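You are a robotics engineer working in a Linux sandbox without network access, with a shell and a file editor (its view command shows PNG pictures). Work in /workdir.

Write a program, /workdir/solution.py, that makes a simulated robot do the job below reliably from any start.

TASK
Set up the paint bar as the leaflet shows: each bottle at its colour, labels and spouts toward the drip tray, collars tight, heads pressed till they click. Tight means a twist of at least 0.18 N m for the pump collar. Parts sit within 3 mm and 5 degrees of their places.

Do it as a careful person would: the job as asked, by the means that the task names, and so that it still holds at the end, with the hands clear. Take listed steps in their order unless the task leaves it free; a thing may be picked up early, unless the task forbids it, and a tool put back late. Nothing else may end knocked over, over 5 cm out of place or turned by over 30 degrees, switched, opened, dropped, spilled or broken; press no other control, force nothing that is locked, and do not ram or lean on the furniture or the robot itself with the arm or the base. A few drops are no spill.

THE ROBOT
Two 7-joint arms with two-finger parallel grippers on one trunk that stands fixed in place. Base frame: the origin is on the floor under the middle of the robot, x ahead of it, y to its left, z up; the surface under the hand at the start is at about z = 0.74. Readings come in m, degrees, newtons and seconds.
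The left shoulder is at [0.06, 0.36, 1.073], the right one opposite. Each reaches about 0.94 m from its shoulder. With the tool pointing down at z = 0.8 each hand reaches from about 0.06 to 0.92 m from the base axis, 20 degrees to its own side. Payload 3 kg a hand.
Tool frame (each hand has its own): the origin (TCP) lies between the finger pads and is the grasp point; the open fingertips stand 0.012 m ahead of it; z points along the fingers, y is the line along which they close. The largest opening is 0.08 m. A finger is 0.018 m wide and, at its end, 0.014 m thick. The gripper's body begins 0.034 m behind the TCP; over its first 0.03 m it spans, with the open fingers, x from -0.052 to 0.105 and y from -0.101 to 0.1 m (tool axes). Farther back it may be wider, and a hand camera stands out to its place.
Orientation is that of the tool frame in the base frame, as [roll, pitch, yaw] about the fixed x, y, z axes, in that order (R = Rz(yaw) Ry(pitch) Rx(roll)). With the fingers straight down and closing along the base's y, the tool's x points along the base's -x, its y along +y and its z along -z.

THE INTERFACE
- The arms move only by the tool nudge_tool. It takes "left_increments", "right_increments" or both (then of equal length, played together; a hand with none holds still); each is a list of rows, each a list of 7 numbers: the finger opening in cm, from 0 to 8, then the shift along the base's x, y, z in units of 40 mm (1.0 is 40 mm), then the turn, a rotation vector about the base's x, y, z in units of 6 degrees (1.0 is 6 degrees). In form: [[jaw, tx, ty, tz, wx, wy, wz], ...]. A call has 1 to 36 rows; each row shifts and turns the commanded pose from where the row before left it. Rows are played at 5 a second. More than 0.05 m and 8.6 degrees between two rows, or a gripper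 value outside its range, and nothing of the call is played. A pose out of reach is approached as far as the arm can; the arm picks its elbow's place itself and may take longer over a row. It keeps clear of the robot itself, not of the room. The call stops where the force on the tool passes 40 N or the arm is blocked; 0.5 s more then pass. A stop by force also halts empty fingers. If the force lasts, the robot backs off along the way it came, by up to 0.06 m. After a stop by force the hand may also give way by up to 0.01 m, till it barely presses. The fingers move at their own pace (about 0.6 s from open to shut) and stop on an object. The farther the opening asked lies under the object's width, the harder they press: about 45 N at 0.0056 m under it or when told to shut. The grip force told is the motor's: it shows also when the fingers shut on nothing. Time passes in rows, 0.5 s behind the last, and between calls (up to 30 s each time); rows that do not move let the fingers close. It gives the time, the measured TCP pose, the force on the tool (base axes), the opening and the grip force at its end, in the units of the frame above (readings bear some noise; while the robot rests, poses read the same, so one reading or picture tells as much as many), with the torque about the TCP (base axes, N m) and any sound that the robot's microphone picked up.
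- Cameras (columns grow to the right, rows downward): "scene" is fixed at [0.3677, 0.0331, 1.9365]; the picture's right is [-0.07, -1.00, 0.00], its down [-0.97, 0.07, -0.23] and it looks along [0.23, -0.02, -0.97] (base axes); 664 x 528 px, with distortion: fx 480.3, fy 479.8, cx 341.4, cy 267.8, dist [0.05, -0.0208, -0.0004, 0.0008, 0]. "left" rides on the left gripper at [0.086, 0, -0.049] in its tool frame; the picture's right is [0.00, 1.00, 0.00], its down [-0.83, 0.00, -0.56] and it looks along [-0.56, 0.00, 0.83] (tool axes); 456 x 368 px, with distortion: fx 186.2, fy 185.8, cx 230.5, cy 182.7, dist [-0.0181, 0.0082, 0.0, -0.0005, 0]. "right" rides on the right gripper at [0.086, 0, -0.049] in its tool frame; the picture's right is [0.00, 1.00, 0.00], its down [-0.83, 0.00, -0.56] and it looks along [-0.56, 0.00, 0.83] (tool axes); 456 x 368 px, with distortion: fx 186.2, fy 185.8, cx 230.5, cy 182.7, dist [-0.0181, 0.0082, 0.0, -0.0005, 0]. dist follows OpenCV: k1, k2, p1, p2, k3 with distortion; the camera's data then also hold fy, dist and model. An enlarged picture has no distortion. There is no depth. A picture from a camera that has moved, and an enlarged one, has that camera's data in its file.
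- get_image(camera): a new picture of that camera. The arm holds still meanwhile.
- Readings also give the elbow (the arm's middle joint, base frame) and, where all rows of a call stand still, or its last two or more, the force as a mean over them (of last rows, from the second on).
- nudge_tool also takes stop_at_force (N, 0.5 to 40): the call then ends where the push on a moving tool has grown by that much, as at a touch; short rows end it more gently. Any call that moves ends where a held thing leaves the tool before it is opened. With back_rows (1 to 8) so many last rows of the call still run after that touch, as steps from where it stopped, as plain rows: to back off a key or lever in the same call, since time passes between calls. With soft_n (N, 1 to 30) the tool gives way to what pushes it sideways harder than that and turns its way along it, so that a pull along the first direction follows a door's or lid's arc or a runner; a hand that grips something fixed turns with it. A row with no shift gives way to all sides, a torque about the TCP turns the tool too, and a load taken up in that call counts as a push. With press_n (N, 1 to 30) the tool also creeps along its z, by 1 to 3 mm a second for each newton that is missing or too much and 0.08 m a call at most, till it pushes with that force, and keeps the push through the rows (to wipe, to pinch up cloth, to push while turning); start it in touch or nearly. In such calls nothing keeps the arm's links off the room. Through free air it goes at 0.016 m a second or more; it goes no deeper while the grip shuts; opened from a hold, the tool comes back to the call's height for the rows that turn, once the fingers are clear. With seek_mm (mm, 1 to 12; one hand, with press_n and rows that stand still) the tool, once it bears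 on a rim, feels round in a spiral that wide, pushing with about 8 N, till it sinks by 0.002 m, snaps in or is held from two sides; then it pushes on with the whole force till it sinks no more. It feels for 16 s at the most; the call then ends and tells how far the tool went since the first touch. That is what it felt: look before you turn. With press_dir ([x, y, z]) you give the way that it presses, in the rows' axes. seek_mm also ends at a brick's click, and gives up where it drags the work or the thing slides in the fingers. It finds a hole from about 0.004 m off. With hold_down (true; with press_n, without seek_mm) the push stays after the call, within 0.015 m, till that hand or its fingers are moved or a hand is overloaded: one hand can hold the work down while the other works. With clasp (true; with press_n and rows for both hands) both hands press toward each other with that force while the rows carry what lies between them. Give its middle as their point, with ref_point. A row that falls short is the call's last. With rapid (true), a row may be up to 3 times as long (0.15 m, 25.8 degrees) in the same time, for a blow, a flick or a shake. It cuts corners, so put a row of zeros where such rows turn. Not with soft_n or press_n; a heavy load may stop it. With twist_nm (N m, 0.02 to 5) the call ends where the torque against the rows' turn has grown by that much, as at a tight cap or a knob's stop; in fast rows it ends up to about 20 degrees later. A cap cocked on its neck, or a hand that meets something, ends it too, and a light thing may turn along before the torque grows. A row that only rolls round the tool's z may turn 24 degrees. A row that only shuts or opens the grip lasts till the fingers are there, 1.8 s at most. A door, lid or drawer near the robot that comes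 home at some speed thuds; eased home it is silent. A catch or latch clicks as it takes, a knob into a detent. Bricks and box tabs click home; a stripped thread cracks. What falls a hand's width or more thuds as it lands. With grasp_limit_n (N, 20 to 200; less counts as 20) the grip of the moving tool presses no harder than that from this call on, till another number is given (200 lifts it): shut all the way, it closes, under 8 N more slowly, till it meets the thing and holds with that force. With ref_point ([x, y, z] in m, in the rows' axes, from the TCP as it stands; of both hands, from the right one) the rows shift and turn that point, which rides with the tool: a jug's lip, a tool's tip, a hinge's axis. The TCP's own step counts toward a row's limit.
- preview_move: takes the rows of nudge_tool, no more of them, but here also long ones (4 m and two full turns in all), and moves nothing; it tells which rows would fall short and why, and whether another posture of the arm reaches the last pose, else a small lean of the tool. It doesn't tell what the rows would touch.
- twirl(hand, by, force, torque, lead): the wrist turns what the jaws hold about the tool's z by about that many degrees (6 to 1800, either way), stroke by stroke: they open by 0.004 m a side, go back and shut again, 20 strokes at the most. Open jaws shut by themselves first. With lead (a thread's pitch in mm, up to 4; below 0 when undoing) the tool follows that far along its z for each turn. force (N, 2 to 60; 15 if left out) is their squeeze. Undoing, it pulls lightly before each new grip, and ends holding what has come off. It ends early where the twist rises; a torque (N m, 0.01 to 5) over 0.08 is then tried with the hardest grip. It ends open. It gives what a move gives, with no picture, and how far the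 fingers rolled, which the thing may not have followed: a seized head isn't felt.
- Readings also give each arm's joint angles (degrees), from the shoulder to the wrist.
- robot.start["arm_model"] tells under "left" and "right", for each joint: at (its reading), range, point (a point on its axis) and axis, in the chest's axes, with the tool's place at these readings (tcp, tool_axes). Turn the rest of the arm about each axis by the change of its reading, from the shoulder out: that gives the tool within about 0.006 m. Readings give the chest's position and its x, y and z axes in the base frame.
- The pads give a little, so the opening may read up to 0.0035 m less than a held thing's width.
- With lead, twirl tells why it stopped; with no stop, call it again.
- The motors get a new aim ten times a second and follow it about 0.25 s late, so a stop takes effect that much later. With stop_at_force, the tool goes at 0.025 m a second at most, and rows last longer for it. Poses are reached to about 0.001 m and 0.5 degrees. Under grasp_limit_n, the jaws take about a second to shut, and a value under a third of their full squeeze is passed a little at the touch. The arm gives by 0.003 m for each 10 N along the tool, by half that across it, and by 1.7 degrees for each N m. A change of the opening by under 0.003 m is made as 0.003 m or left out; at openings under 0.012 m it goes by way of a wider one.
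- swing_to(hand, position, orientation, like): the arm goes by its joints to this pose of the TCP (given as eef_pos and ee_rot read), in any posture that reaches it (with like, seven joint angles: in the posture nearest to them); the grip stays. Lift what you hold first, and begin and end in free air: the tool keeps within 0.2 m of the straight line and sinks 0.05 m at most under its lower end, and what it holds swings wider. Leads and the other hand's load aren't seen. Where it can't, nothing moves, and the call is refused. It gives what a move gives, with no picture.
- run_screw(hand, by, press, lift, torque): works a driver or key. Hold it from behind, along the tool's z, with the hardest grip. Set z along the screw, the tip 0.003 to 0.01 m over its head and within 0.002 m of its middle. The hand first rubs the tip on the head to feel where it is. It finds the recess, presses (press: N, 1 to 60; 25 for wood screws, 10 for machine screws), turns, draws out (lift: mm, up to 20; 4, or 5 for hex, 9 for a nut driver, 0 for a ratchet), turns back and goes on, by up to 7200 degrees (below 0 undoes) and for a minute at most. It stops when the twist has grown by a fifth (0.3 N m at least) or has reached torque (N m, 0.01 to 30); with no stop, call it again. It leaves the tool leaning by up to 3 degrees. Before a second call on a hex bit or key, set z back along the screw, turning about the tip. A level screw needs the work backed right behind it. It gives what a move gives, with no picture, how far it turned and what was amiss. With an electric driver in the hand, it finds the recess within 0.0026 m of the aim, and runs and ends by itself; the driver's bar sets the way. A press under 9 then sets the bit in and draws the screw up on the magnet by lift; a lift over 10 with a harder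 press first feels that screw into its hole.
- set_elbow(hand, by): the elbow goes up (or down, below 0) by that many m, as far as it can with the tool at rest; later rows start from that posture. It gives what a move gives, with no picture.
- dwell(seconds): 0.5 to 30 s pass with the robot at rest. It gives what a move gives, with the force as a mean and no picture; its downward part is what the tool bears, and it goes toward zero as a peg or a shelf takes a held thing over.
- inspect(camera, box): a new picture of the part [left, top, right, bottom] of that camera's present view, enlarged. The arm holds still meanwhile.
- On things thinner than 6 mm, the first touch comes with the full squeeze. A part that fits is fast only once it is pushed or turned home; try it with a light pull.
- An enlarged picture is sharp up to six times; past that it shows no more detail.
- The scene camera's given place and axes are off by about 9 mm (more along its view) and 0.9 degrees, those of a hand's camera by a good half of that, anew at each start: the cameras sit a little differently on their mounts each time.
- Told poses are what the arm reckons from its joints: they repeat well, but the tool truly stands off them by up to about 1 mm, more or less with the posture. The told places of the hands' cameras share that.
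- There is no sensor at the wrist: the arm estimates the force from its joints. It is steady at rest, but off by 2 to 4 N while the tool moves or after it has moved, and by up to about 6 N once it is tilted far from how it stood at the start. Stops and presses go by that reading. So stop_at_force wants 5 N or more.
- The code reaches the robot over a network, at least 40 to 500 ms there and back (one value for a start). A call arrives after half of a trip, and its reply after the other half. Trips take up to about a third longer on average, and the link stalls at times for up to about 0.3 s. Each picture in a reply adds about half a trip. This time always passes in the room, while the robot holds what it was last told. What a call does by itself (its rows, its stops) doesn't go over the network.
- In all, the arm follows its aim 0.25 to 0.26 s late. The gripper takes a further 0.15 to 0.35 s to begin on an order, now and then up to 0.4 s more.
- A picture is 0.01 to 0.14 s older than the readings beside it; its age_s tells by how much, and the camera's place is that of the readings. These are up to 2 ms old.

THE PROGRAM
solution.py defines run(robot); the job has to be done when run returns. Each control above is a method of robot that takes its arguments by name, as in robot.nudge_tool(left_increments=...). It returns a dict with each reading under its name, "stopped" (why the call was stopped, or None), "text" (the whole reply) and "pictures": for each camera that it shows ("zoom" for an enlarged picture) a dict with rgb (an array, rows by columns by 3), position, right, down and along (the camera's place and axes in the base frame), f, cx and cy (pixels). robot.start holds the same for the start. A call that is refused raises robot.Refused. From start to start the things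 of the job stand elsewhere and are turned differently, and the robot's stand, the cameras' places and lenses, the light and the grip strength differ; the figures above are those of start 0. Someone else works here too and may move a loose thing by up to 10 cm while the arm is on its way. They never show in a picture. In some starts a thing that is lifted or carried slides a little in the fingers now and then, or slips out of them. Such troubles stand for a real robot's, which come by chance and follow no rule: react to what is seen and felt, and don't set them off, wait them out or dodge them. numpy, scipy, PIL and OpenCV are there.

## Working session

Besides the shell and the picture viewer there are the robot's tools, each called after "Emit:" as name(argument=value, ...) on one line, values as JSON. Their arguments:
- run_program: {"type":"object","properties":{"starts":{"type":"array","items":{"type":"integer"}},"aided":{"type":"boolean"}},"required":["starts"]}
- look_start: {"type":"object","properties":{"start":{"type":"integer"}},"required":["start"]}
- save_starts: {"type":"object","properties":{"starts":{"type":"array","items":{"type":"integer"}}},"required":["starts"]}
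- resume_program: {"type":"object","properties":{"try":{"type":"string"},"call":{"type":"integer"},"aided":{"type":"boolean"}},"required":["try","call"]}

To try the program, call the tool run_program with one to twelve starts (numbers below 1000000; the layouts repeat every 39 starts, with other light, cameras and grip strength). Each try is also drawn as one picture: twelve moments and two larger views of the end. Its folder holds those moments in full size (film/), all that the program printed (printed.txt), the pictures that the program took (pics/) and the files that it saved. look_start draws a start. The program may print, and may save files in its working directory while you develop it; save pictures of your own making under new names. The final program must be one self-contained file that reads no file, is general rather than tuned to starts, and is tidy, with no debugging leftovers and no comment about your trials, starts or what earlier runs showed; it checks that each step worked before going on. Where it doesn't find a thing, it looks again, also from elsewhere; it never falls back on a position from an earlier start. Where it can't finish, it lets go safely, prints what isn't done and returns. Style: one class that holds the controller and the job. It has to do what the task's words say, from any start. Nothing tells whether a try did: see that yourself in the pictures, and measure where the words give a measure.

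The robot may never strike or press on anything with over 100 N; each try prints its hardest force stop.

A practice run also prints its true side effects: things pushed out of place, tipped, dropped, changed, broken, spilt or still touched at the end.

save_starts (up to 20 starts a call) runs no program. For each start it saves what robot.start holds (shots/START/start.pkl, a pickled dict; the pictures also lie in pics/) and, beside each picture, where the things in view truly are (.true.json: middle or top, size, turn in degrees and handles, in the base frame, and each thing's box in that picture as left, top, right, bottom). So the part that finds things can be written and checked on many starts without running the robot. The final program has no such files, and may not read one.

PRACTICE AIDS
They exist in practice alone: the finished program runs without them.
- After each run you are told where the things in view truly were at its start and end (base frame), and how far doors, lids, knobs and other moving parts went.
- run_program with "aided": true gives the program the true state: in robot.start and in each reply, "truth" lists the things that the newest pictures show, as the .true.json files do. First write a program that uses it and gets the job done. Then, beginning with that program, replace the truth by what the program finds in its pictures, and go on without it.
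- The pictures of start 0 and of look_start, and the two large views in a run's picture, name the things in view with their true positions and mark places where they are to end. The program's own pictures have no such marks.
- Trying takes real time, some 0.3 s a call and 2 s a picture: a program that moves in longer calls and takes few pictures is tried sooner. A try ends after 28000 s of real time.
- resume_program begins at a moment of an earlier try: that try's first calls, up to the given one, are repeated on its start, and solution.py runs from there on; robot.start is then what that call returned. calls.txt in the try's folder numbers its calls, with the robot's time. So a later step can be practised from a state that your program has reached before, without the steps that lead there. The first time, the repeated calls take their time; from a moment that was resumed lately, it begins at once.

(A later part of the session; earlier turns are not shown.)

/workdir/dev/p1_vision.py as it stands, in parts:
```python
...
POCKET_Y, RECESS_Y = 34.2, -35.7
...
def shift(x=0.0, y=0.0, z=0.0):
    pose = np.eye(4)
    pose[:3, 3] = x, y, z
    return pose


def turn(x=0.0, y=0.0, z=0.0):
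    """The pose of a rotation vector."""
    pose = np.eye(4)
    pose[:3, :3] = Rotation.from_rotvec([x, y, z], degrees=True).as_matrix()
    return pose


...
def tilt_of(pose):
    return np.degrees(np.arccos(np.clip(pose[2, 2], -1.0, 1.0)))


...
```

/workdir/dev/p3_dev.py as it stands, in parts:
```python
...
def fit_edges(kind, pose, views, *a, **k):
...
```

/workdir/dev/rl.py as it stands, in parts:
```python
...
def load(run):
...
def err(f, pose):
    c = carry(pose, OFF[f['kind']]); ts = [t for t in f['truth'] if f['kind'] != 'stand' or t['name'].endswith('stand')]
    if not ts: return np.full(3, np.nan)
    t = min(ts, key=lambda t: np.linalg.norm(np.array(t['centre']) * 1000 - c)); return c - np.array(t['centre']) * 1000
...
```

View /workdir/start0/pics/000_scene.png

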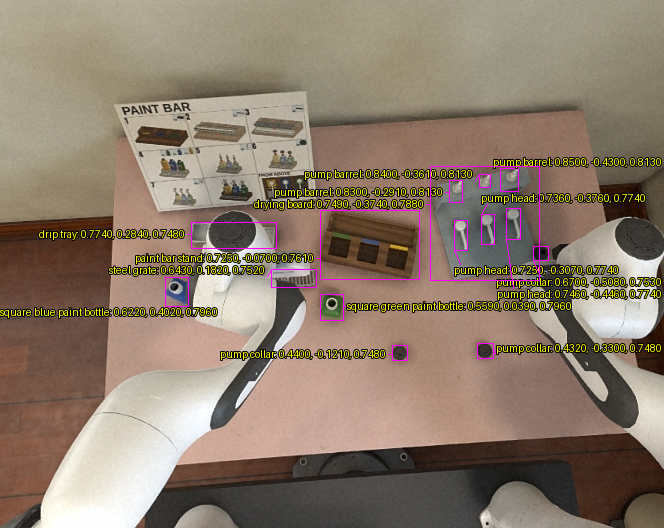

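```bash
cd /workdir; ls runs | tail -40; cat dev/rl.py; cat dev/al.py; cat dev/press.py; cat dev/e1.py; cat dev/sum.py
```

```text
009_start0
010_start0
012_start79
012_start80
012_start82
012_start84
012_start86
012_start88
012_start91
012_start93
012_start96
012_start97
013_start14
014_start14
015_start14
016_start0
016_start1
016_start14
016_start2
017_start2
018_start0
018_start1
018_start14
018_start2
018_start3
018_start4
019_start11
019_start12
019_start13
019_start15
019_start16
019_start17
019_start19
019_start5
019_start6
019_start7
019_start8
019_start9
020_start6
021_start19
import pickle, sys, numpy as np, cv2
from types import SimpleNamespace
exec(open('/workdir/dev/p1_vision.py').read()); exec(open('/workdir/dev/p2_job.py').read())
np.set_printoptions(suppress=True, precision=1, linewidth=200)
OFF = dict(stand=(0,0,21),tray=(0,0,8),grate=(0,0,12.5),bottle=(0,0,56),barrel=(0,0,-22.5),collar=(0,0,8.5),head=(0,-25,14),board=(0,0,48),leaflet=(0,0,133))
def load(run):
    fits, shots = pickle.load(open(f'/workdir/runs/{run}/fits.pkl', 'rb'))
    cache = {}
    def shot(c):
        if c not in cache:
            d = shots[c]; cache[c] = SimpleNamespace(**{**d, 'image': cv2.imdecode(d['jpg'], 1).astype(np.float32), 'free': cv2.imdecode(d['free'], 0).astype(np.float32) / 255}, call=c)
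        return cache[c]
    for f in fits: f['V'] = lambda f=f: [(shot(c), cam, [(p, SOLIDS[n]) for p, n in bl]) for c, cam, bl in f['views']]
    return {f['n']: f for f in fits}, shot, shots
def err(f, pose):
    c = carry(pose, OFF[f['kind']]); ts = [t for t in f['truth'] if f['kind'] != 'stand' or t['name'].endswith('stand')]
    if not ts: return np.full(3, np.nan)
    t = min(ts, key=lambda t: np.linalg.norm(np.array(t['centre']) * 1000 - c)); return c - np.array(t['centre']) * 1000
def overlay(kind, p, view, k=1):
    shot, cam, bl = view
    im = np.clip(shot.image, 0, 255).astype(np.uint8)[..., ::-1].copy(); im[shot.free < .5] //= 2
    im = cv2.resize(im, None, fx=k, fy=k, interpolation=cv2.INTER_CUBIC)
    e = edge_samples(kind, p, shot, cam, bl)
    if len(e.pixels):
        g, ok = nearest_edges(shot, e, 2)
        for u, kk in zip(e.pixels, ok & (abs(g) < np.maximum(1.2, .4 * e.scale))): cv2.circle(im, tuple((((u + .5) * k - .5) * 8).round().astype(int).tolist()), 8, (0, 255, 0) if kk else (0, 0, 255), -1, cv2.LINE_AA, 3)
    return im
def sheet(ims, cols, path='/tmp/m.png'):
    ims = list(ims) + [np.zeros_like(ims[0])] * (-len(ims) % cols)
    cv2.imwrite(path, np.vstack([np.hstack(ims[i:i + cols]) for i in range(0, len(ims), cols)]))
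def groups(kind, pose, views, w=6):
    """median residual (mm) per run of samples with the same z and radius"""
    out = {}
    for shot, cam, bl in views:
        e = edge_samples(kind, pose, shot, cam, bl)
        if not len(e.pixels): continue
        pts, _ = outline(kind, carry(inverse(pose), cam[:3, 3])); px = project(shot, carry(inverse(cam) @ pose, pts))
        g, ok = nearest_edges(shot, e, w); centre = px.mean(0)
        for u, n, gg, o, sc in zip(e.pixels, e.normals, g, ok, e.scale):
            p = pts[np.abs(px - u).sum(1).argmin()]
            if o: out.setdefault(round(p[2]), []).append(gg / sc * np.sign(n @ (u - centre)))
    return out
def surveys(pattern):
    """groups of consecutive whole pictures"""
    import glob
    for d in sorted(glob.glob(f'/workdir/runs/{pattern}')):
        run = d.split('/')[-1]; F, shot, shots = load(run); group = []
        for c in sorted(shots) + [None]:
            if c is not None and shots[c]['f'] < 200 and abs(shots[c]['tool'][2, 3] - 1110) < 12: group.append(c)
            else:
                for i in range(0, len(group) - 3, 8): yield run, [shot(k) for k in group[i:i + 8]]
                group = []
import pickle,sys,numpy as np
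np.set_printoptions(suppress=True,precision=1,linewidth=200)
A=pickle.load(open(f'/workdir/runs/{sys.argv[1]}/all.pkl','rb'))[0]; a,b=int(sys.argv[2]),int(sys.argv[3]); names=sys.argv[4:]
for r in A:
    if a<=r['call']<=b and r['name'] not in('inspect','get_image'):
        k=r['args']; h=k.get('hand') or ('left' if 'left_increments' in k else 'right')
        tr=[f"{t['name'][:12]}{np.array(t['centre'])*1000}/{t['yaw']}/{t['tilt']}" for t in r['truth'] or [] if any(n in t['name'] for n in names if n!='J') and np.linalg.norm(np.subtract(t['centre'],r[h+'_eef_pos'])[:2])<.06]
        print(r['call'],f"{r['t']:.0f}",h[0],len(k.get(h+'_increments',[])),np.array(r[h+'_eef_pos'])*1000,np.array(r[h+'_ee_rot']),'F',np.array(r[h+'_wrist_force']).round(0),'Tz',r[h+'_ft_torque'][2],'w',round(r[h+'_width']*1000,1),*([np.array(r[h+'_joint angles']).round(0)] if 'J' in names else []),(r['stopped'] or '')[:60],*[x for x in r['text'].split('\n') if x.startswith('heard')],*tr)
import sys,re,glob
for d in sorted(glob.glob(f'/workdir/runs/{sys.argv[1]}_start*'), key=lambda d:int(d.split('start')[1])):
    L=open(d+'/out.txt').read().split('\n'); k=0
    for i,l in enumerate(L):
        if re.search(r'\d+ +press ',l) and k<4:
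            k+=1; out=[]; j=i-1
            while j<len(L) and (j<=i or ' . ' in L[j]):
                m=re.search(r'\[\s*\S+\s+\S+\s+(\S+?)\s*\] F \[\S+, \S+, (\S+)\]',L[j])
                if m: out.append(f"{float(m.group(1))-900:.1f}:{float(m.group(2)):.0f}"+('*' if 'heard' in L[j] else '')+('S' if 'stopped' in L[j] else ''))
                j+=1
            tk=[x for x in L[:i] if 'take head' in x][-1]
            print(d.split('start')[1], 'lean',re.search(r'lean (\d+)',tk).group(1), ' '.join(out))
def _main(job):
    h = 'right'; job.openings[h] = 0; _S.loud = True; T0 = job.tool(h); _log(T0[:3, 3])
    job.settle(h, shift(2, 1, 0) @ T0)
    job.lower(h, shift(z=-12) @ job.tool(h), 1.5)
    job.drive(h, [], rest=3, press_n=14, seek_mm=4, press_dir=[0, 0, -1]); _log(job.reading['text'][:900])
    job.press(h)
    job.release(h, 46)
import sys,re,glob
for d in sorted(glob.glob(f'/workdir/runs/{sys.argv[1]}_start*'), key=lambda d:int(d.split('start')[1])):
    L=open(d+'/out.txt').read().split('\n'); print('==',d.split('/')[-1], L[-2].strip()); cur=''
    for l in L:
        if re.search(r'install |shift_stand',l): cur=' '.join(l.split()[2:5])
        m=re.search(r'hold moved \[(.*)\]',l)
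        big=m and max(abs(float(v)) for v in m.group(1).split())>1.5
        if '!!' in l or 'SHORT' in l or 'joints' in l or 'Traceback' in l or big or ('heard' in l and 'snap' not in l) or ('survey' in l and not l.startswith('  0')): print(f'  [{cur}]',' '.join(l.split())[:150])
```

```bash
cd /workdir; python3 dev/press.py 019; grep -n "take head" -A28 runs/019_start9/out.txt | cut -c1-220 | head -70
```

```text
5 lean 12 27.3:2S 27.3:5 27.1:8 27.0:11 27.0:14 27.0:16 26.9:19 26.8:22 26.3:24 25.8:26 21.6:18 18.5:20 18.2:23 18.0:26 17.3:27
5 lean 12 25.8:2S 25.7:5 25.7:7 25.6:10 25.5:13 25.4:16 25.3:18 25.0:20 24.6:23 24.4:25 24.3:28 24.2:32 24.2:34 24.1:37 23.9:40
8 lean 12 22.9:3S 22.9:6 22.7:9 20.9:9 20.5:12 19.9:14 19.2:18 18.8:20 18.4:23 14.4:21*
8 lean 12 21.8:0S 21.7:4 21.0:7 20.5:10 20.1:12 19.3:14 18.6:16 15.9:17 14.5:18*
9 lean 12 20.9:3S 20.8:6 20.5:10 19.8:11 18.9:15 18.3:17 16.0:16 14.4:17*
9 lean 12 20.6:-0S 20.2:2 20.1:5 20.0:9 19.5:12 19.2:13 18.4:15 15.0:15*
9 lean 12 22.2:2S 22.2:5 22.1:9 20.9:8 20.4:11 19.8:13 19.2:15 18.7:17 18.0:22 15.1:17*
11 lean 12 22.2:3S 22.1:6 20.5:8 20.0:10 19.3:13 18.6:14 18.0:17 17.2:19 13.8:15*
12 lean 24 22.3:-0S 22.2:4 21.7:7 21.0:10 20.5:13 20.0:14 19.2:16 15.5:13*
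13 lean 12 27.7:-1S 25.8:0 24.7:3 23.8:5 22.9:6 20.8:6 20.6:9 20.3:11 19.8:14 18.9:17 18.4:19 14.9:16*
19 lean 24 28.4:1S 28.3:3 28.1:7 28.1:9 28.0:12 27.9:13 27.8:16 27.8:19 27.5:22 26.8:24 26.2:25 24.1:24 23.4:26 23.2:29 23.1:31
224:657  1288   take head14 plan(right cost 1.3 at [ 0.   0.  23.9] head 90 lean 12 yaw 0)
225-659  1295      fit#118 head n1 q 0.87/0.57 at [ 738.9 -144.9  759.8] -90.5 step [-0.2  0.2 -0.1  0.   0.  -0.4] err [-1.1  0.4 -0.3] dyaw 0.5 tilt 0.3/1
226-659  1295      fit#119 head n3 q 0.80/0.65 at [ 739.5 -145.   759.6] -90.5 step [ 0.3  0.1 -0.3 -0.1 -0.8 -0.3] err [-0.8  0.3 -0.9] dyaw 0.5 tilt 1.1/1
227-662  1300      . right 6 [ 739.9 -144.6  783.3] F [-1.1, -1.0, 2.6] T [-0.09, -0.14, 0.08] w 0.0459  
228-667  1307   put head14  right 0
229-669  1312      fit#120 head n1 q 0.93/0.47 at [458.3  77.2 924.1] -4.6 step [ 0.  0.  0. -0.  0.  0.] err [-0.7 -0.8  0.1] dyaw 0.4 tilt 0.1/1
230-669  1312      hold moved [ 0.4  0.2  0.7  0.1 -0.1  1. ]
231-670  1312      fit#121 stand n1 q 0.80/0.68 at [528.6  35.7 739.7] -5.6 step [-0.   0.5  0.   0.   0.   0.2] err [-0.4  0.7 -0.3] dyaw 0.4 tilt 0.0/0
232-670  1312      fit#122 stand n10 q 0.76/0.70 at [528.6  35.2 739.7] -5.7 step [-0.  0.  0.  0. -0.  0.] err [-0.4  0.2 -0.3] dyaw 0.3 tilt 0.0/0
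233-671  1312      fit#123 barrel n1 q 0.83/0.39 at [457.1  76.8 864.1] -65.7 step [-0.5 -0.4 -0.   0.   0.   0. ] err [-0.8 -0.1  0.6] tilt 0.2/0
234-671  1312      fit#124 barrel n3 q 0.91/0.87 at [457.6  77.2 863.7] -65.7 step [-0.   0.  -0.4  0.1 -0.2  0. ] err [-0.3  0.3  0.2] tilt 0.5/0
235-675  1319      . right 3 [456.6  76.6 927.4] F [0.1, -1.1, 1.9] T [-0.14, 0.04, 0.0] w 0.0258  
236-676  1321      . right 7 [457.5  77.7 920.9] F [-1.9, -3.1, 3.0] T [0.17, -0.13, 0.04] w 0.0258 stopped in row 7 (right hand): the force on the tool changed by as much as was asked; the  
237-676  1321    press right
238-677  1322       . right 2 [457.6  77.7 920.8] F [-3.0, -3.3, 6.2] T [0.11, -0.15, 0.05] w 0.0258  
239-678  1323       . right 2 [457.7  77.9 920.5] F [-3.1, -4.0, 9.8] T [0.14, -0.1, 0.05] w 0.0258  
240-679  1324       . right 2 [457.7  77.5 919.8] F [-2.1, -4.2, 11.0] T [0.15, 0.04, 0.11] w 0.0258  
241-680  1325       . right 2 [458.4  78.5 918.9] F [-4.4, -5.1, 14.7] T [0.17, -0.06, 0.07] w 0.0258  
242-681  1326       . right 2 [458.3  78.1 918.3] F [-2.7, -4.6, 17.0] T [0.08, 0.15, 0.08] w 0.0258  
243-682  1328       . right 2 [458.6  77.4 916. ] F [-2.0, -3.4, 15.6] T [-0.01, 0.23, 0.13] w 0.0258  
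244-683  1329       . right 2 [458.4  78.3 914.4] F [-1.5, -4.9, 16.8] T [0.16, 0.11, 0.11] w 0.0258  ['heard: snap']
245-683  1329     -> True
246-685  1333   check_seat right head14  0
247-689  1338      fit#125 head n2 q 0.90/0.83 at [458.3  77.6 889.6] -5.6 step [ 0.1 -0.7 -0.1 -1.3  0.   0.2] err [-0.1  0.  -0.8] dyaw 0.4 tilt 1.3/0
248-689  1338  install head15 
249-693  1346     fit#126 barrel n2 q 0.93/0.84 at [533.1  70.7 863.1] -35.7 step [-0.   0.7 -0.2  0.4 -0.5  0. ] err [ 0.3  0.8 -0.4] tilt 0.5/0
250-697  1355     fit#127 head n2 q 0.72/0.52 at [ 737.9 -215.3  759.8] -90.2 step [-0.2 -0.4 -0.1 -0.1 -0.2  0.3] err [-1.1 -0.2 -0.3] dyaw 0.8 tilt 0.2/1
251:697  1355   take head15 plan(right cost 1.3 at [ 0.   0.  23.9] head 90 lean 12 yaw 0)
252-699  1362      fit#128 head n1 q 0.87/0.61 at [ 737.5 -215.1  759.7] -90.5 step [-0.4  0.1 -0.1 -0.  -0.1 -0.3] err [-1.5  0.1 -0.4] dyaw 0.5 tilt 0.3/1
253-699  1362      fit#129 head n3 q 0.80/0.62 at [ 738.2 -215.2  759.4] -90.5 step [ 0.3  0.  -0.4 -0.1 -0.6 -0.3] err [-1.   0.  -0.9] dyaw 0.5 tilt 0.9/1
254-703  1369      . right 6 [ 738.  -215.3  783.3] F [-1.1, -2.7, 1.8] T [0.17, -0.1, 0.12] w 0.0456  
255-708  1376   put head15  right 0
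256-710  1381      fit#130 head n1 q 0.87/0.46 at [532.1  71.3 922.8] -5.7 step [ 0. -0. -0.  0. -0.  0.] err [ 0.6  0.2 -0.5] dyaw 0.3 tilt 0.7/0
257-710  1381      hold moved [ 0.1  0.3  0.3  0.7 -0.2  0. ]
258-711  1381      fit#131 stand n1 q 0.83/0.75 at [529.2  35.4 739.8] -5.5 step [ 0.6  0.2  0.   0.  -0.   0.3] err [ 0.2  0.4 -0.2] dyaw 0.5 tilt 0.1/0
259-711  1381      fit#132 stand n11 q 0.77/0.72 at [528.7  35.2 739.7] -5.7 step [ 0.1  0.   0.   0.  -0.   0. ] err [-0.4  0.2 -0.3] dyaw 0.3 tilt 0.0/0
260-712  1381      fit#133 barrel n1 q 0.82/0.32 at [533.1  70.8 863.1] -35.7 step [-0.   0.1  0.  -0.  -0.1 -0. ] err [ 0.3  0.9 -0.4] tilt 0.6/0
261-712  1381      fit#134 barrel n3 q 0.90/0.83 at [533.2  70.7 862.9] -35.7 step [ 0.1  0.  -0.2  0.1 -0.2 -0. ] err [ 0.5  0.8 -0.6] tilt 0.8/0
262-716  1387      . right 3 [533.5  68.8 926.6] F [0.5, -0.4, 2.3] T [-0.14, 0.09, 0.07] w 0.0258  
263-717  1389      . right 7 [533.2  69.9 920.6] F [0.3, -2.5, -0.2] T [0.0, 0.1, 0.16] w 0.0258 stopped in row 7 (right hand): the force on the tool changed by as much as was asked; the  
264-717  1389    press right
265-718  1390       . right 2 [533.5  69.9 920.2] F [-0.7, -1.8, 1.6] T [-0.1, -0.06, 0.15] w 0.0258  
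266-719  1392       . right 2 [533.6  69.9 920.1] F [-1.4, -2.3, 5.4] T [-0.11, -0.04, 0.14] w 0.0258  
267-720  1393       . right 2 [533.7  70.3 920. ] F [-2.1, -2.9, 9.1] T [-0.13, -0.02, 0.16] w 0.0258  
268-721  1394       . right 2 [533.9  70.6 919.5] F [-2.8, -2.7, 12.5] T [-0.19, 0.04, 0.15] w 0.0258  
269-722  1395       . right 2 [533.9  70.1 919.2] F [-2.3, -3.8, 13.1] T [0.0, 0.06, 0.17] w 0.0258  
270-723  1396       . right 2 [534.   70.1 918.4] F [-1.9, -4.1, 14.7] T [0.04, 0.17, 0.21] w 0.0258  
271-724  1397       . right 2 [534.2  70.4 915. ] F [-2.8, -4.1, 14.8] T [-0.03, 0.19, 0.22] w 0.0258  ['heard: snap']
272-724  1397     -> True
273-726  1401   check_seat right head15  0
274-730  1407      fit#135 head n2 q 0.91/0.87 at [533.   70.  890.1] -5.6 step [ 0.1 -0.5  1.2 -0.8  0.3  0.1] err [-0.4  0.3 -1.6] dyaw 0.4 tilt 0.8/0
275-730  1407  install head16 
276-734  1415     fit#136 barrel n2 q 0.96/0.87 at [607.1  62.5 863.1] -65.7 step [ 0.5  0.4 -0.4  0.  -0.   0. ] err [ 0.1  0.5 -0.4] tilt 0.1/0
277-738  1424     fit#137 head n2 q 0.77/0.57 at [ 737.  -285.6  759.9] -90.3 step [-0.6 -0.7  0.  -0.2  0.3  0.2] err [ 0.  -0.4  0.1] dyaw 0.7 tilt 0.4/1
278:738  1424   take head16 plan(right cost 1.3 at [ 0.   0.  23.9] head 90 lean 12 yaw 0)
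279-740  1431      fit#138 head n1 q 0.85/0.53 at [ 736.6 -285.4  759.8] -90.5 step [-0.3  0.2 -0.1 -0.  -0.  -0.2] err [-0.3 -0.1 -0. ] dyaw 0.5 tilt 0.3/1
280-740  1431      fit#139 head n3 q 0.81/0.61 at [ 737.2 -285.5  759.6] -90.6 step [ 0.3  0.  -0.3 -0.1 -0.5 -0.3] err [ 0.2 -0.2 -0.5] dyaw 0.4 tilt 0.3/1
281-744  1437      . right 6 [ 736.3 -285.5  783.1] F [0.0, -1.6, 1.8] T [-0.04, -0.09, 0.17] w 0.0456  
282-749  1444   put head16  right 0
283-751  1450      fit#140 head n1 q 0.87/0.47 at [605.7  63.3 924.7] -5.9 step [-0.  0.  0.  0.  0. -0.] err [ 0.1  0.1 -0. ] dyaw 0.1 tilt 1.7/1
284-751  1450      hold moved [-0.1  0.7  0.5  1.4 -0.  -0.1]
285-752  1450      fit#141 stand n1 q 0.76/0.68 at [529.   35.  739.7] -5.6 step [ 0.4 -0.2 -0.   0.  -0.1  0. ] err [-0.  -0.  -0.3] dyaw 0.4 tilt 0.2/0
286-752  1450      fit#142 stand n12 q 0.75/0.68 at [528.7  35.2 739.7] -5.7 step [ 0. -0. -0.  0. -0.  0.] err [-0.3  0.2 -0.3] dyaw 0.3 tilt 0.1/0
287-753  1450      fit#143 barrel n1 q 0.82/0.32 at [606.8  62.5 863.1] -65.7 step [-0.3 -0.   0.   0.   0.  -0. ] err [-0.2  0.4 -0.4] tilt 0.1/0
288-753  1450      fit#144 barrel n3 q 0.96/0.90 at [607.1  62.5 863.1] -65.7 step [-0.1  0.1  0.   0.   0.1 -0. ] err [ 0.1  0.5 -0.4] tilt 0.1/0
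289-757  1456      . right 3 [607.5  62.6 925.5] F [0.0, -2.9, 2.1] T [0.01, 0.02, 0.02] w 0.0258  
290-758  1458      . right 7 [607.6  62.6 922.2] F [-0.3, -1.8, 1.8] T [-0.1, -0.01, 0.08] w 0.0258 stopped in row 6 (right hand): the force on the tool changed by as much as was asked; the  
291-758  1458    press right
292-759  1459       . right 2 [607.8  62.7 922.2] F [-0.8, -2.3, 5.4] T [-0.11, 0.02, 0.08] w 0.0258  
293-760  1460       . right 2 [608.   62.9 922.1] F [-1.8, -2.7, 8.7] T [-0.13, 0.03, 0.09] w 0.0258  
```

```bash
cd /workdir; for s in 5 6 7 8 9 11 12 13 15 16 19; do echo "== $s"; awk '/install tray/{f=1} /install grate/{f=0} f' runs/019_start$s/out.txt | grep -E "take tray|hold moved|stopped|check_seat|!!|tray n2|tray n1|stand n1 " | cut -c10-175 | sed 's/stopped in row.*/S/; s/step \[[^]]*\]//' | head -16; done 2>&1 | head -150
```

```text
== 5
     fit#17 tray n2 q 0.92/0.64 at [798.7 299.7 739.9] 81.1  err [-0.3  0.7 -0.1] dyaw 0.1 tilt 0.0/0
   take tray3 plan(left cost 2.6 at [ 0.  24.4 20. ] head 180 lean 0 yaw 180)
      fit#18 tray n1 q 0.98/0.34 at [799.  299.7 739.9] 81.1  err [ 0.   0.7 -0.1] dyaw 0.1 tilt 0.0/0
      fit#20 tray n1 q 1.00/0.35 at [603.2  -7.5 777.3] 102.7  err [-0.9  1.5  0.3] dyaw -0.3 tilt 0.3/0
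      hold moved [ 0.1 -0.   0.1 -0.1 -0.2 -0.1]
      fit#21 stand n1 q 0.84/0.63 at [638.9   0.1 739.9] -76.9  err [-0.   0.2 -0.1] dyaw 0.1 tilt 0.1/0
      . left 8 [581.  -14.2 772.8] F [-1.1, 0.3, 1.0] T [-0.1, -0.09, -0.07] w 0.0022 S
   check_seat left tray3  180
      fit#23 tray n2 q 0.77/0.71 at [606.1 -11.8 750.1] 103.3  err [ 0.1 -1.8 -2.9] dyaw 0.3 tilt 0.0/2
    !! the tray doesn't sit right
     fit#25 tray n2 q 0.82/0.74 at [606.1 -11.9 749.9] 103.3  err [ 0.1 -1.9 -3.1] dyaw 0.3 tilt 0.0/2
   take tray3 plan(left cost 2.4 at [ 0.  24.4 20. ] head 180 lean 0 yaw 180)
      fit#26 tray n1 q 0.68/0.35 at [606.8 -11.7 750. ] 103.8  err [ 0.8 -1.7 -3. ] dyaw 0.8 tilt 0.1/2
      fit#28 tray n1 q 1.00/0.35 at [604.6  -7.9 777.1] 103.2  err [ 0.5 -1.7 -0.9] dyaw 0.2 tilt 1.1/2
      hold moved [ 0.5 -0.2  0.3 -0.9 -0.6  0. ]
      fit#29 stand n1 q 0.95/0.75 at [639.    0.3 740.1] -77.0  err [-1.   0.3  0.1] dyaw -0.0 tilt 0.2/0
== 6
     fit#17 tray n2 q 1.00/0.92 at [765.9 421.1 740. ] 91.2  err [-0.1  1.1 -0. ] dyaw 0.2 tilt 0.0/0
   take tray3 plan(left cost 3.4 at [ 0.  24.4 22.3] head 180 lean 15 yaw 180)
      fit#18 tray n1 q 1.00/0.36 at [765.9 421.1 739.9] 91.2  err [-0.1  1.1 -0.1] dyaw 0.2 tilt 0.0/0
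      fit#20 tray n1 q 0.97/0.35 at [482.2  32.7 775.8] 30.3  err [ 1.2  0.7 -0.2] dyaw 0.3 tilt 0.1/0
      hold moved [-0.1  0.1 -0.   0.  -0.  -0.1]
      fit#21 stand n1 q 0.83/0.61 at [500.4   0.7 740. ] -150.0  err [ 0.4  0.7 -0. ] dyaw 0.0 tilt 0.1/0
      . left 7 [470.5  52.4 772. ] F [-1.3, 0.8, -0.1] T [-0.19, -0.05, 0.19] w 0.0024 S
   check_seat left tray3  180
      fit#23 tray n2 q 1.00/0.92 at [482.2  32.1 750.1] 30.1  err [0.2 1.1 0.1] dyaw 0.1 tilt 0.0/0
== 7
     fit#12 tray n2 q 1.00/0.92 at [789.  258.3 740.1] 86.9  err [-0.   0.3  0.1] dyaw -0.1 tilt 0.0/0
   take tray3 plan(left cost 1.7 at [ 0.  24.4 20. ] head 180 lean 0 yaw 180)
      fit#13 tray n1 q 1.00/0.81 at [789.  258.4 740.2] 86.8  err [-0.   0.4  0.2] dyaw -0.2 tilt 0.0/0
      fit#15 tray n1 q 1.00/0.35 at [534.5  -4.1 775.6] -166.1  err [-0.5 -0.  -0.4] dyaw -0.1 tilt 0.5/0
      hold moved [ 0.1 -0.3 -0.3 -0.4 -0.1  0. ]
      fit#16 stand n1 q 0.85/0.78 at [525.   30.4 740.1] 13.7  err [0.  0.4 0.1] dyaw -0.3 tilt 0.1/0
      . left 7 [539.7 -28.2 770.7] F [-0.1, -0.2, 0.4] T [-0.16, -0.19, 0.09] w 0.0024 S
   check_seat left tray3  180
      fit#18 tray n2 q 0.86/0.62 at [533.5  -4.4 749.9] -166.0  err [ 0.5 -0.4 -0.1] dyaw -0.0 tilt 0.0/0
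== 8
     fit#17 tray n2 q 1.00/0.91 at [831.9 325.5 740.2] 89.8  err [-0.1 -0.5  0.2] dyaw -0.2 tilt 0.0/0
   take tray3 plan(left cost 1.4 at [ 0.  24.4 20. ] head 180 lean 0 yaw 180)
      fit#18 tray n1 q 0.99/0.79 at [831.9 326.  740.3] 89.8  err [-0.1 -0.   0.3] dyaw -0.2 tilt 0.0/0
      fit#20 tray n1 q 1.00/0.35 at [502.7 130.5 776.1] 29.7  err [-0.3 -0.5  0.1] dyaw -0.3 tilt 0.2/0
      hold moved [-0.1  0.  -0.2  0.1  0.3  0.1]
      fit#21 stand n1 q 0.96/0.76 at [520.7  99.6 739.8] -150.3  err [-0.3 -0.4 -0.2] dyaw -0.3 tilt 0.1/0
      . left 7 [491.4 151.8 770.6] F [0.8, 0.3, -0.9] T [0.06, 0.14, 0.09] w 0.0022 S
   check_seat left tray3  180
      fit#23 tray n2 q 0.92/0.63 at [502.9 130.3 749.9] 29.8  err [-0.1 -0.7 -0.1] dyaw -0.2 tilt 0.0/0
== 9
     fit#12 tray n2 q 0.71/0.59 at [806.9 369.3 740.2] 82.8  err [0.9 0.3 0.2] dyaw 0.8 tilt 0.0/0
   take tray3 plan(left cost 2.8 at [-106.4    0.    20. ] head -90 lean 0 yaw 0)
      fit#13 tray n1 q 0.46/0.41 at [806.8 368.7 740.1] 83.2  err [ 0.8 -0.3  0.1] dyaw 1.2 tilt 0.1/0
      fit#14 tray n1 q 0.77/0.64 at [805.2 368.8 739.9] 81.9  err [-0.8 -0.2 -0.1] dyaw -0.1 tilt 0.1/0
      fit#16 tray n1 q 0.96/0.35 at [525.8  -0.  773.5] -5.8  err [-0.1 -1.8 -1.5] dyaw 1.2 tilt 1.6/1
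      hold moved [-0.   0.7 -3.7 -1.6  0.4  0.5]
      fit#17 stand n1 q 0.89/0.72 at [528.3  35.4 740. ] -6.0  err [-0.7  0.4  0. ] dyaw 0.0 tilt 0.1/0
      . left 9 [419.3  10.2 775.6] F [0.5, 0.2, 1.5] T [-0.08, 0.05, 0.01] w 0.0024 S
   check_seat left tray3  0
      fit#19 tray n2 q 0.82/0.75 at [525.7   2.4 750.2] -6.2  err [-0.3  3.4  0.2] dyaw -0.2 tilt 0.0/0
    !! the tray doesn't sit right
     fit#21 tray n2 q 1.00/0.92 at [525.6  -1.  750.1] -5.9  err [-0.4 -0.   0.1] dyaw 0.1 tilt 0.0/0
== 11
     fit#17 tray n2 q 0.97/0.82 at [796.8 301.4 740.3] 92.7  err [-0.2 -0.6  0.3] dyaw -0.3 tilt 0.0/0
   take tray3 plan(left cost 3.6 at [-106.4    0.    20. ] head -90 lean 0 yaw 0)
      fit#18 tray n1 q 0.72/0.54 at [796.3 300.9 740.2] 92.9  err [-0.7 -1.1  0.2] dyaw -0.1 tilt 0.0/0
      fit#20 tray n1 q 1.00/0.35 at [587.    4.5 772.6] 12.2  err [ 0.2 -1.3 -0.4] dyaw 0.2 tilt 1.8/1
      hold moved [-0.1 -1.4 -2.8 -1.3  0.8 -0.3]
      fit#21 stand n1 q 0.62/0.46 at [580.6  40.4 740.1] 12.2  err [-0.4 -0.6  0.1] dyaw 0.2 tilt 0.1/0
      . left 9 [483.9 -17.6 770.8] F [-0.8, 0.6, 2.2] T [0.04, -0.02, 0.01] w 0.0024 S
   check_seat left tray3  0
      fit#23 tray n2 q 0.90/0.64 at [587.5   7.6 748.6] 12.1  err [ 0.5  2.6 -1.4] dyaw 0.1 tilt 0.0/0
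== 12
     fit#12 tray n2 q 1.00/0.92 at [774.2 385.9 740. ] 97.2  err [-0.8 -0.1  0. ] dyaw 0.2 tilt 0.0/0
   take tray3 plan(left cost 2.8 at [106.4   0.   20. ] head -90 lean 0 yaw 180)
      fit#13 tray n1 q 0.73/0.57 at [773.9 385.8 739.9] 97.2  err [-1.1 -0.2 -0.1] dyaw 0.2 tilt 0.1/0
      fit#15 tray n1 q 0.92/0.35 at [589.  102.8 771.4] 3.2  err [-0.2 -0.1 -1.6] dyaw 0.2 tilt 1.9/2
      hold moved [ 0.5 -1.1 -3.1 -0.7 -1.3  0.2]
      fit#16 stand n1 q 0.84/0.71 at [590.3  69.5 739.6] -177.3  err [-0.7  1.5 -0.4] dyaw -0.3 tilt 0.2/0
      . left 10 [696.6 110.4 770.1] F [-0.4, -1.4, 1.5] T [-0.02, -0.19, 0.19] w 0.0024 S
   check_seat left tray3  180
      fit#18 tray n2 q 0.92/0.63 at [589.2 105.6 749.7] 2.6  err [ 0.2  0.6 -0.3] dyaw -0.4 tilt 0.0/0
== 13
     fit#17 tray n2 q 1.00/0.92 at [774.2 345.8 740. ] 78.9  err [ 0.2 -0.2  0. ] dyaw -0.1 tilt 0.0/0
   take tray3 plan(left cost 1.4 at [ 0.  24.4 20. ] head 180 lean 0 yaw 180)
      fit#18 tray n1 q 0.96/0.35 at [774.3 345.8 740. ] 78.9  err [ 0.3 -0.2  0. ] dyaw -0.1 tilt 0.0/0
      fit#20 tray n1 q 1.00/0.35 at [431.7 119.2 775.5] 124.7  err [-0.3  0.2 -0.5] dyaw -0.3 tilt 0.4/0
      hold moved [-0.1 -0.2 -0.2 -0.3  0.1 -0.1]
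      fit#21 stand n1 q 0.82/0.69 at [460.3 139.5 739.8] -55.2  err [ 0.3 -0.4 -0.2] dyaw -0.2 tilt 0.1/0
      . left 6 [411.3 105.1 770.1] F [-0.1, 0.8, 1.2] T [-0.02, 0.11, -0.17] w 0.0022 S
   check_seat left tray3  180
      fit#23 tray n2 q 0.72/0.58 at [432.5 119.3 750.1] 125.8  err [1.5 0.3 0.1] dyaw 0.8 tilt 0.0/0
== 15
     fit#17 tray n2 q 1.00/0.92 at [782.3 485.2 739.9] 117.9  err [ 0.3 -0.8 -0.1] dyaw -0.1 tilt 0.0/0
   take tray3 plan(left cost 1.2 at [ 0.  24.4 20. ] head 180 lean 0 yaw 180)
      fit#18 tray n1 q 0.93/0.31 at [782.  485.2 739.9] 117.9  err [-0.  -0.8 -0.1] dyaw -0.1 tilt 0.0/0
      fit#20 tray n1 q 1.00/0.35 at [532.   95.6 776.4] 130.1  err [-1.  -0.3 -0.6] dyaw 0.1 tilt 0.3/0
      hold moved [-0.3 -0.2 -0.3 -0.3  0.2  0.1]
      fit#21 stand n1 q 0.79/0.66 at [559.6 119.3 739.9] -49.6  err [-0.5 -1.7 -0.1] dyaw -0.6 tilt 0.2/0
      . left 7 [513.4  81.1 770. ] F [0.6, 0.3, -1.5] T [0.16, -0.05, -0.11] w 0.0024 S
   check_seat left tray3  180
      fit#23 tray n2 q 0.83/0.72 at [534.7  97.8 750.1] 130.3  err [1.7 0.8 0.1] dyaw -0.7 tilt 0.0/0
    !! the tray doesn't sit right
     fit#25 tray n2 q 1.00/0.92 at [533.1  97.  749.5] 130.7  err [ 0.1 -0.  -0.5] dyaw -0.3 tilt 0.0/0
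== 16
     fit#17 tray n2 q 0.99/0.90 at [794.1 424.5 740. ] 82.5  err [0.1 0.5 0. ] dyaw -0.5 tilt 0.0/0
   take tray3 plan(left cost 2.9 at [-106.4    0.    20. ] head -90 lean 0 yaw 180)
      fit#18 tray n1 q 0.70/0.53 at [794.4 423.9 740.1] 82.7  err [ 0.4 -0.1  0.1] dyaw -0.3 tilt 0.1/0
      fit#20 tray n1 q 0.78/0.35 at [571.2  81.9 776.7] 122.0  err [ 1.2 -1.   0.7] dyaw 0.0 tilt 0.7/1
      hold moved [ 1.2  0.6 -0.6 -0.5 -0.1 -0.4]
      fit#21 stand n1 q 0.79/0.57 at [600.4 100.4 740.1] -57.8  err [0.4 0.4 0.1] dyaw 0.2 tilt 0.0/0
      . left 8 [625.7  -7.8 769.2] F [-0.2, -1.4, 0.5] T [0.33, 0.13, 0.06] w 0.0022 S
   check_seat left tray3  180
      fit#23 tray n2 q 0.61/0.54 at [569.4  83.7 750.2] 122.8  err [ 1.4  0.7 -2.8] dyaw -0.2 tilt 0.0/2
== 19
     fit#12 tray n2 q 1.00/0.92 at [794.9 510.3 740.1] 72.6  err [-1.1  0.3  0.1] dyaw -0.4 tilt 0.0/0
   take tray3 plan(left cost 1.8 at [ 0.  24.4 20. ] head 180 lean 0 yaw 180)
      fit#13 tray n1 q 1.00/0.39 at [795.1 510.2 740. ] 72.6  err [-0.9  0.2  0. ] dyaw -0.4 tilt 0.0/0
      fit#15 tray n1 q 1.00/0.35 at [546.2 157.  776.7] 97.5  err [-0.7  0.   0.7] dyaw -0.5 tilt 0.1/0
      hold moved [ 0.2 -0.1 -0.1 -0.2  0.  -0.1]
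      fit#16 stand n1 q 0.88/0.68 at [582.3 162.5 740.2] -82.1  err [-0.7 -0.6  0.2] dyaw -0.1 tilt 0.1/0
      . left 6 [522.4 153.6 770.9] F [0.6, -1.2, 0.5] T [0.29, 0.27, -0.1] w 0.0023 S
   check_seat left tray3  180
      fit#18 tray n2 q 0.99/0.88 at [546.1 157.6 750. ] 98.1  err [-0.9  0.6  0. ] dyaw 0.1 tilt 0.0/0
```

```bash
cd /workdir
cat > /tmp/t1.py <<'E'
exec(open('/workdir/dev/rl.py').read())
import glob
for d in sorted(glob.glob('/workdir/runs/019_*')+glob.glob('/workdir/runs/018_*')):
    run=d.split('/')[-1]
    try: F,shot,shots=load(run)
    except Exception as e: continue
    stand=None
    for n,f in F.items():
        if f['kind']=='stand' and len(f['views'])>=2 and f['q']>.5: stand=f['result']
        if f['kind']=='tray' and len(f['views'])==2 and f['prior'][2,3]>746 and stand is not None:
            V=f['V'](); t=f['truth'][0]
            seat=stand@shift(0,RECESS_Y,10)
            if np.linalg.norm(seat[:2,3]-f['result'][:2,3])>10: continue
            hyp=[seat]+[seat@shift(s*1.8,0,3)@turn(y=-s*1.6) for s in(-1,1)]+[seat@shift(0,s*1.8,3)@turn(x=s*6.5) for s in(-1,1)]
            out=[]
            for h in hyp:
                r=fit_edges('tray',h,V,(1,1,.3,.3,.1,.5),(4,3,2,2),frame=h); out.append(f"{r.share:.2f}")
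            r=fit_edges('tray',seat,V,(1.5,1.5,2,.3,1,.5),(5,4,3,2,2),frame=seat)
            print(run,n,f"z {t['centre'][2]*1000:.0f} tilt {t['tilt']}",'old %.2f'%f['q'],*out,'| free %.2f'%r.share,err(f,r.pose),'%.1f'%tilt_of(r.pose), 'grate' if any(n=='grate' and p[2,3]>746 for p,n in f['views'][0][2]) else '')
E
python3 /tmp/t1.py
```

```text
018_start0 23 z 758 tilt 0 old 0.92 0.92 0.54 0.61 0.79 0.74 | free 0.92 [ 1.   0.2 -0.2] 0.4 
018_start0 24 z 758 tilt 0 old 0.99 0.99 0.80 0.57 0.76 0.70 | free 1.00 [ 1.2 -0.5 -0.5] 0.8 
018_start1 23 z 758 tilt 0 old 0.99 0.99 0.68 0.72 0.77 0.61 | free 0.99 [-0.2  0.2 -0.2] 0.2 
018_start1 24 z 758 tilt 0 old 0.93 0.92 0.82 0.64 0.82 0.74 | free 1.00 [-0.2  0.4  0.2] 0.4 
018_start14 18 z 758 tilt 0 old 0.92 0.93 0.71 0.57 0.74 0.77 | free 0.96 [-1.2  0.5  0.1] 0.4 
018_start14 19 z 758 tilt 0 old 1.00 1.00 0.67 0.76 0.76 0.70 | free 1.00 [-1.   0.4 -0.4] 0.3 
018_start14 25 z 758 tilt 0 old 0.82 1.00 0.81 0.71 0.88 0.86 | free 1.00 [-1.1  0.6 -0.1] 0.1 grate
018_start14 28 z 758 tilt 0 old 1.00 1.00 0.75 0.78 0.78 0.83 | free 1.00 [-1.4  0.3 -0.4] 0.4 grate
018_start2 26 z 758 tilt 0 old 1.00 1.00 0.84 0.73 0.90 0.87 | free 1.00 [0.9 0.7 0.3] 0.1 
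018_start2 27 z 758 tilt 0 old 1.00 1.00 0.88 0.73 0.69 0.65 | free 1.00 [0.8 0.6 0.3] 0.0 
018_start4 23 z 758 tilt 0 old 0.99 0.95 0.56 0.60 0.62 0.79 | free 0.95 [-0.4 -0.1 -0.2] 0.4 
018_start4 24 z 758 tilt 0 old 0.99 0.99 0.69 0.67 0.63 0.75 | free 0.99 [-1.1 -0.6  0.4] 0.2 
019_start11 23 z 758 tilt 0 old 0.90 0.85 0.74 0.83 0.73 0.77 | free 0.86 [ 0.9 -0.4 -1.3] 0.3 
019_start11 24 z 758 tilt 0 old 0.88 0.85 0.97 0.93 0.86 0.94 | free 0.91 [ 0.8 -0.3 -1.1] 0.4 
019_start12 18 z 758 tilt 0 old 0.92 0.93 0.69 0.73 0.84 0.88 | free 1.00 [-0.3  0.6 -0.2] 0.5 
019_start12 19 z 758 tilt 0 old 0.99 0.98 0.80 0.65 0.85 0.78 | free 0.99 [ 0.1  0.6 -0.1] 0.0 
019_start13 23 z 758 tilt 0 old 0.72 1.00 0.69 0.73 0.86 0.86 | free 1.00 [ 0.3 -0.4  0.1] 0.2 
019_start13 24 z 758 tilt 0 old 1.00 1.00 0.60 0.64 0.82 0.77 | free 1.00 [ 0.2 -0.3 -0.4] 0.3 
019_start15 23 z 758 tilt 0 old 0.83 0.97 0.61 0.74 0.91 0.88 | free 0.99 [-0.4 -0.6 -0.2] 0.3 
019_start15 25 z 758 tilt 0 old 1.00 1.00 0.77 0.69 0.72 0.70 | free 1.00 [ 0.2 -0.1 -0.6] 0.2 
019_start15 26 z 758 tilt 0 old 0.99 1.00 0.74 0.77 0.78 0.78 | free 1.00 [-0.7 -0.5  0.4] 0.3 
019_start16 23 z 761 tilt 2 old 0.61 0.65 0.88 0.68 0.64 0.61 | free 0.68 [ 2.1 -1.4 -4.5] 0.5 
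019_start16 24 z 761 tilt 2 old 0.67 0.49 0.99 0.63 0.70 0.61 | free 0.94 [ 1.2 -2.2  0. ] 0.8 
019_start16 35 z 761 tilt 2 old 0.65 0.66 1.00 0.75 0.80 0.77 | free 0.89 [ 1.2 -1.5 -1. ] 0.1 grate
019_start16 39 z 761 tilt 2 old 0.77 0.72 1.00 0.68 0.70 0.66 | free 0.74 [ 2.4 -1.2 -3.5] 0.5 grate
019_start17 44 z 758 tilt 0 old 1.00 1.00 0.76 0.77 0.86 0.57 | free 1.00 [-0.3  0.3 -0.1] 0.1 
019_start17 45 z 758 tilt 0 old 0.94 0.95 0.82 0.86 0.55 0.60 | free 0.94 [-0.1  0.6 -0. ] 0.1 
019_start17 49 z 758 tilt 0 old 0.92 0.91 0.74 0.77 0.78 0.85 | free 0.92 [0.1 0.3 0.4] 0.4 
019_start19 18 z 758 tilt 0 old 0.99 0.99 0.65 0.69 0.89 0.80 | free 1.00 [-0.9  0.9  0. ] 0.3 
019_start19 19 z 758 tilt 0 old 1.00 1.00 0.68 0.68 0.80 0.77 | free 1.00 [-1.1  0.8  0.1] 0.3 
019_start5 23 z 761 tilt 2 old 0.77 0.73 0.73 0.98 0.71 0.68 | free 0.87 [-1.5  2.9 -0.7] 1.4 
019_start5 25 z 761 tilt 2 old 0.82 0.77 0.78 0.92 0.58 0.74 | free 1.00 [-1.7  2.1  0.4] 0.5 
019_start5 31 z 761 tilt 2 old 0.86 0.80 0.91 0.71 0.66 0.66 | free 0.84 [-0.2 -2.1 -1.1] 1.0 
019_start5 33 z 761 tilt 2 old 0.93 0.74 1.00 0.63 0.58 0.66 | free 0.86 [-0.2 -2.6 -1.5] 0.4 
019_start5 39 z 758 tilt 0 old 0.93 0.98 0.64 0.73 0.83 0.85 | free 0.99 [-1.1  0.7 -0.4] 0.3 
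019_start5 40 z 758 tilt 0 old 0.92 0.92 0.87 0.67 0.89 0.72 | free 0.92 [-1.3  0.8 -0.1] 0.3 
019_start5 44 z 758 tilt 0 old 0.98 0.99 0.72 0.77 0.88 0.86 | free 0.99 [-0.7  0.5  0.3] 0.3 
019_start6 23 z 758 tilt 0 old 1.00 1.00 0.75 0.67 0.85 0.70 | free 1.00 [0.3 1.1 0.1] 0.1 
019_start6 24 z 758 tilt 0 old 0.96 0.95 0.92 0.86 0.78 0.56 | free 1.00 [0.2 1.4 0.6] 0.3 
019_start7 18 z 758 tilt 0 old 0.86 0.88 0.75 0.72 0.88 0.77 | free 0.88 [-0.  -0.5 -0.1] 0.2 
019_start7 19 z 758 tilt 0 old 0.99 0.99 0.73 0.82 0.85 0.79 | free 0.99 [ 0.1 -0.4 -0. ] 0.2 
019_start8 23 z 758 tilt 0 old 0.92 0.92 0.72 0.63 0.88 0.78 | free 1.00 [ 0.3 -0.5 -0. ] 0.5 
019_start8 24 z 758 tilt 0 old 1.00 0.99 0.85 0.88 0.80 0.78 | free 1.00 [ 0.2 -0.5  0.4] 0.2 
019_start9 19 z 758 tilt 0 old 0.82 0.89 0.72 0.79 0.73 0.66 | free 0.91 [-0.5  0.5  0.4] 0.2 
019_start9 21 z 758 tilt 0 old 1.00 1.00 0.67 0.76 0.82 0.72 | free 1.00 [-0.3 -0.   0.1] 0.1 
019_start9 22 z 758 tilt 0 old 0.67 0.86 0.58 0.78 0.71 0.77 | free 0.86 [-1.5  0.5 -0.1] 0.3 
```

```bash
cd /workdir; cat dev/truth.py; ls shots; ls shots/10 shots/10/pics; python3 - <<'E'
import json,glob
for s in range(20):
    try:
        d=json.load(open(glob.glob(f'/workdir/shots/{s}/pics/*scene.true.json')[0]))
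    except Exception as e: print(s,e); continue
    d=d if isinstance(d,list) else d.get('things',d)
    print(s,[(t['name'][-6:],[round(1000*c) for c in t['centre'][:2]],t['yaw']) for t in d if t['name'].endswith('stand') or 'board' in t['name'] or 'tray' in t['name']])
E
```

```text
import numpy as np, pickle, json, glob
from scipy.spatial.transform import Rotation as Rot
def kind_of(n):
    for k in('stand','tray','grate','barrel','collar','head','board','leaflet','yellow','blue','green'):
        if k in n: return k
OFF=dict(stand=(0,0,21),tray=(0,0,8),grate=(0,0,12.5),yellow=(0,0,56),blue=(0,0,56),green=(0,0,56),barrel=(0,0,-22.5),collar=(0,0,8.5),head=(0,-25,14),board=(0,0,48),leaflet=(0,0,133))
def tpose(t):
    k=kind_of(t['name']); T=np.eye(4); T[:3,:3]=Rot.from_euler('z',t['yaw'],degrees=True).as_matrix()
    T[:3,3]=np.array(t['centre'])*1000-T[:3,:3]@OFF[k]; return T
def merge(lists):
    out=[]
    for L in lists:
        for t in L or []:
            if not any(o['name']==t['name'] and np.linalg.norm(np.subtract(o['centre'],t['centre']))<.01 for o in out): out.append(t)
    return out
def surveys():
    for f in sorted(glob.glob('/workdir/runs/012_start*/log.pkl')):
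        L=pickle.load(open(f,'rb')); yield f.split('/')[-2],[l for l in L if l['tag']=='survey'],merge([l['truth'] for l in L])
def starts():
    for s in list(range(20))+list(range(39,59)):
        st=pickle.load(open(f'/workdir/shots/{s}/start.pkl','rb'))
        T=merge([json.load(open(f'/workdir/shots/{s}/pics/000_{c}.true.json'))['things'] for c in('scene','left','right')])
        yield s,[dict(cam=h,pic=st['pictures'][h],pose=(np.array(st[h+'_eef_pos']),Rot.from_euler('xyz',st[h+'_ee_rot'],degrees=True).as_matrix())) for h in('left','right')],T
0
1
10
11
12
13
14
15
16
17
18
19
2
3
39
4
40
41
42
43
44
45
46
47
48
49
5
50
51
52
53
54
55
56
57
58
6
7
8
9
shots/10:
pics
start.pkl

shots/10/pics:
000_left.json
000_left.png
000_left.true.json
000_right.json
000_right.png
000_right.true.json
000_scene.json
000_scene.png
000_scene.true.json
0 [(' stand', [725, -70], 74.0), ('p tray', [774, 284], 82.0), (' board', [749, -374], -81.0)]
1 [(' stand', [523, 2], -178.0), ('p tray', [799, 243], -89.0)]
2 [(' stand', [696, 85], 100.0), ('p tray', [792, 422], -92.0), (' board', [799, -217], -65.0)]
3 [(' stand', [746, 56], 99.0), ('p tray', [767, 318], -108.0)]
4 [(' stand', [743, 47], -85.0), ('p tray', [762, 332], -90.0), (' board', [711, -264], -97.0)]
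5 [(' stand', [731, 0], -16.0), ('p tray', [799, 299], -99.0), (' board', [752, -274], -82.0)]
6 [(' stand', [753, 8], -180.0), ('p tray', [766, 420], -89.0), (' board', [723, -211], -83.0)]
7 [(' stand', [525, 30], 14.0), ('p tray', [789, 258], -93.0), (' board', [787, -215], -99.0)]
8 [(' stand', [763, -18], 180.0), ('p tray', [832, 326], -90.0), (' board', [816, -255], -70.0)]
9 [(' stand', [529, 35], -6.0), ('p tray', [806, 369], -98.0), (' board', [726, -215], -91.0)]
10 [(' stand', [881, -118], -171.0), ('p tray', [810, 254], -89.0), (' board', [545, -208], -113.0)]
11 [(' stand', [706, 54], -3.0), ('p tray', [797, 302], -87.0), (' board', [781, -191], -77.0)]
12 [(' stand', [591, 68], -177.0), ('p tray', [775, 386], 97.0), (' board', [746, -208], -107.0)]
13 [(' stand', [729, 68], -55.0), ('p tray', [774, 346], -101.0), (' board', [709, -274], -97.0)]
14 [(' stand', [559, 30], -66.0), ('p tray', [800, 330], -90.0), (' board', [693, -240], -90.0)]
15 [(' stand', [644, 132], -64.0), ('p tray', [782, 486], -62.0), (' board', [738, -177], -93.0)]
16 [(' stand', [678, 97], -43.0), ('p tray', [794, 424], -97.0), (' board', [693, -190], -90.0)]
17 [(' stand', [641, 106], 62.0), ('p tray', [804, 383], -84.0), (' board', [705, -214], -86.0)]
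18 [(' stand', [864, -21], 172.0), ('p tray', [774, 344], -87.0), (' board', [693, -240], -90.0)]
19 [(' stand', [583, 163], -82.0), ('p tray', [796, 510], 73.0), (' board', [721, -166], -104.0)]
```

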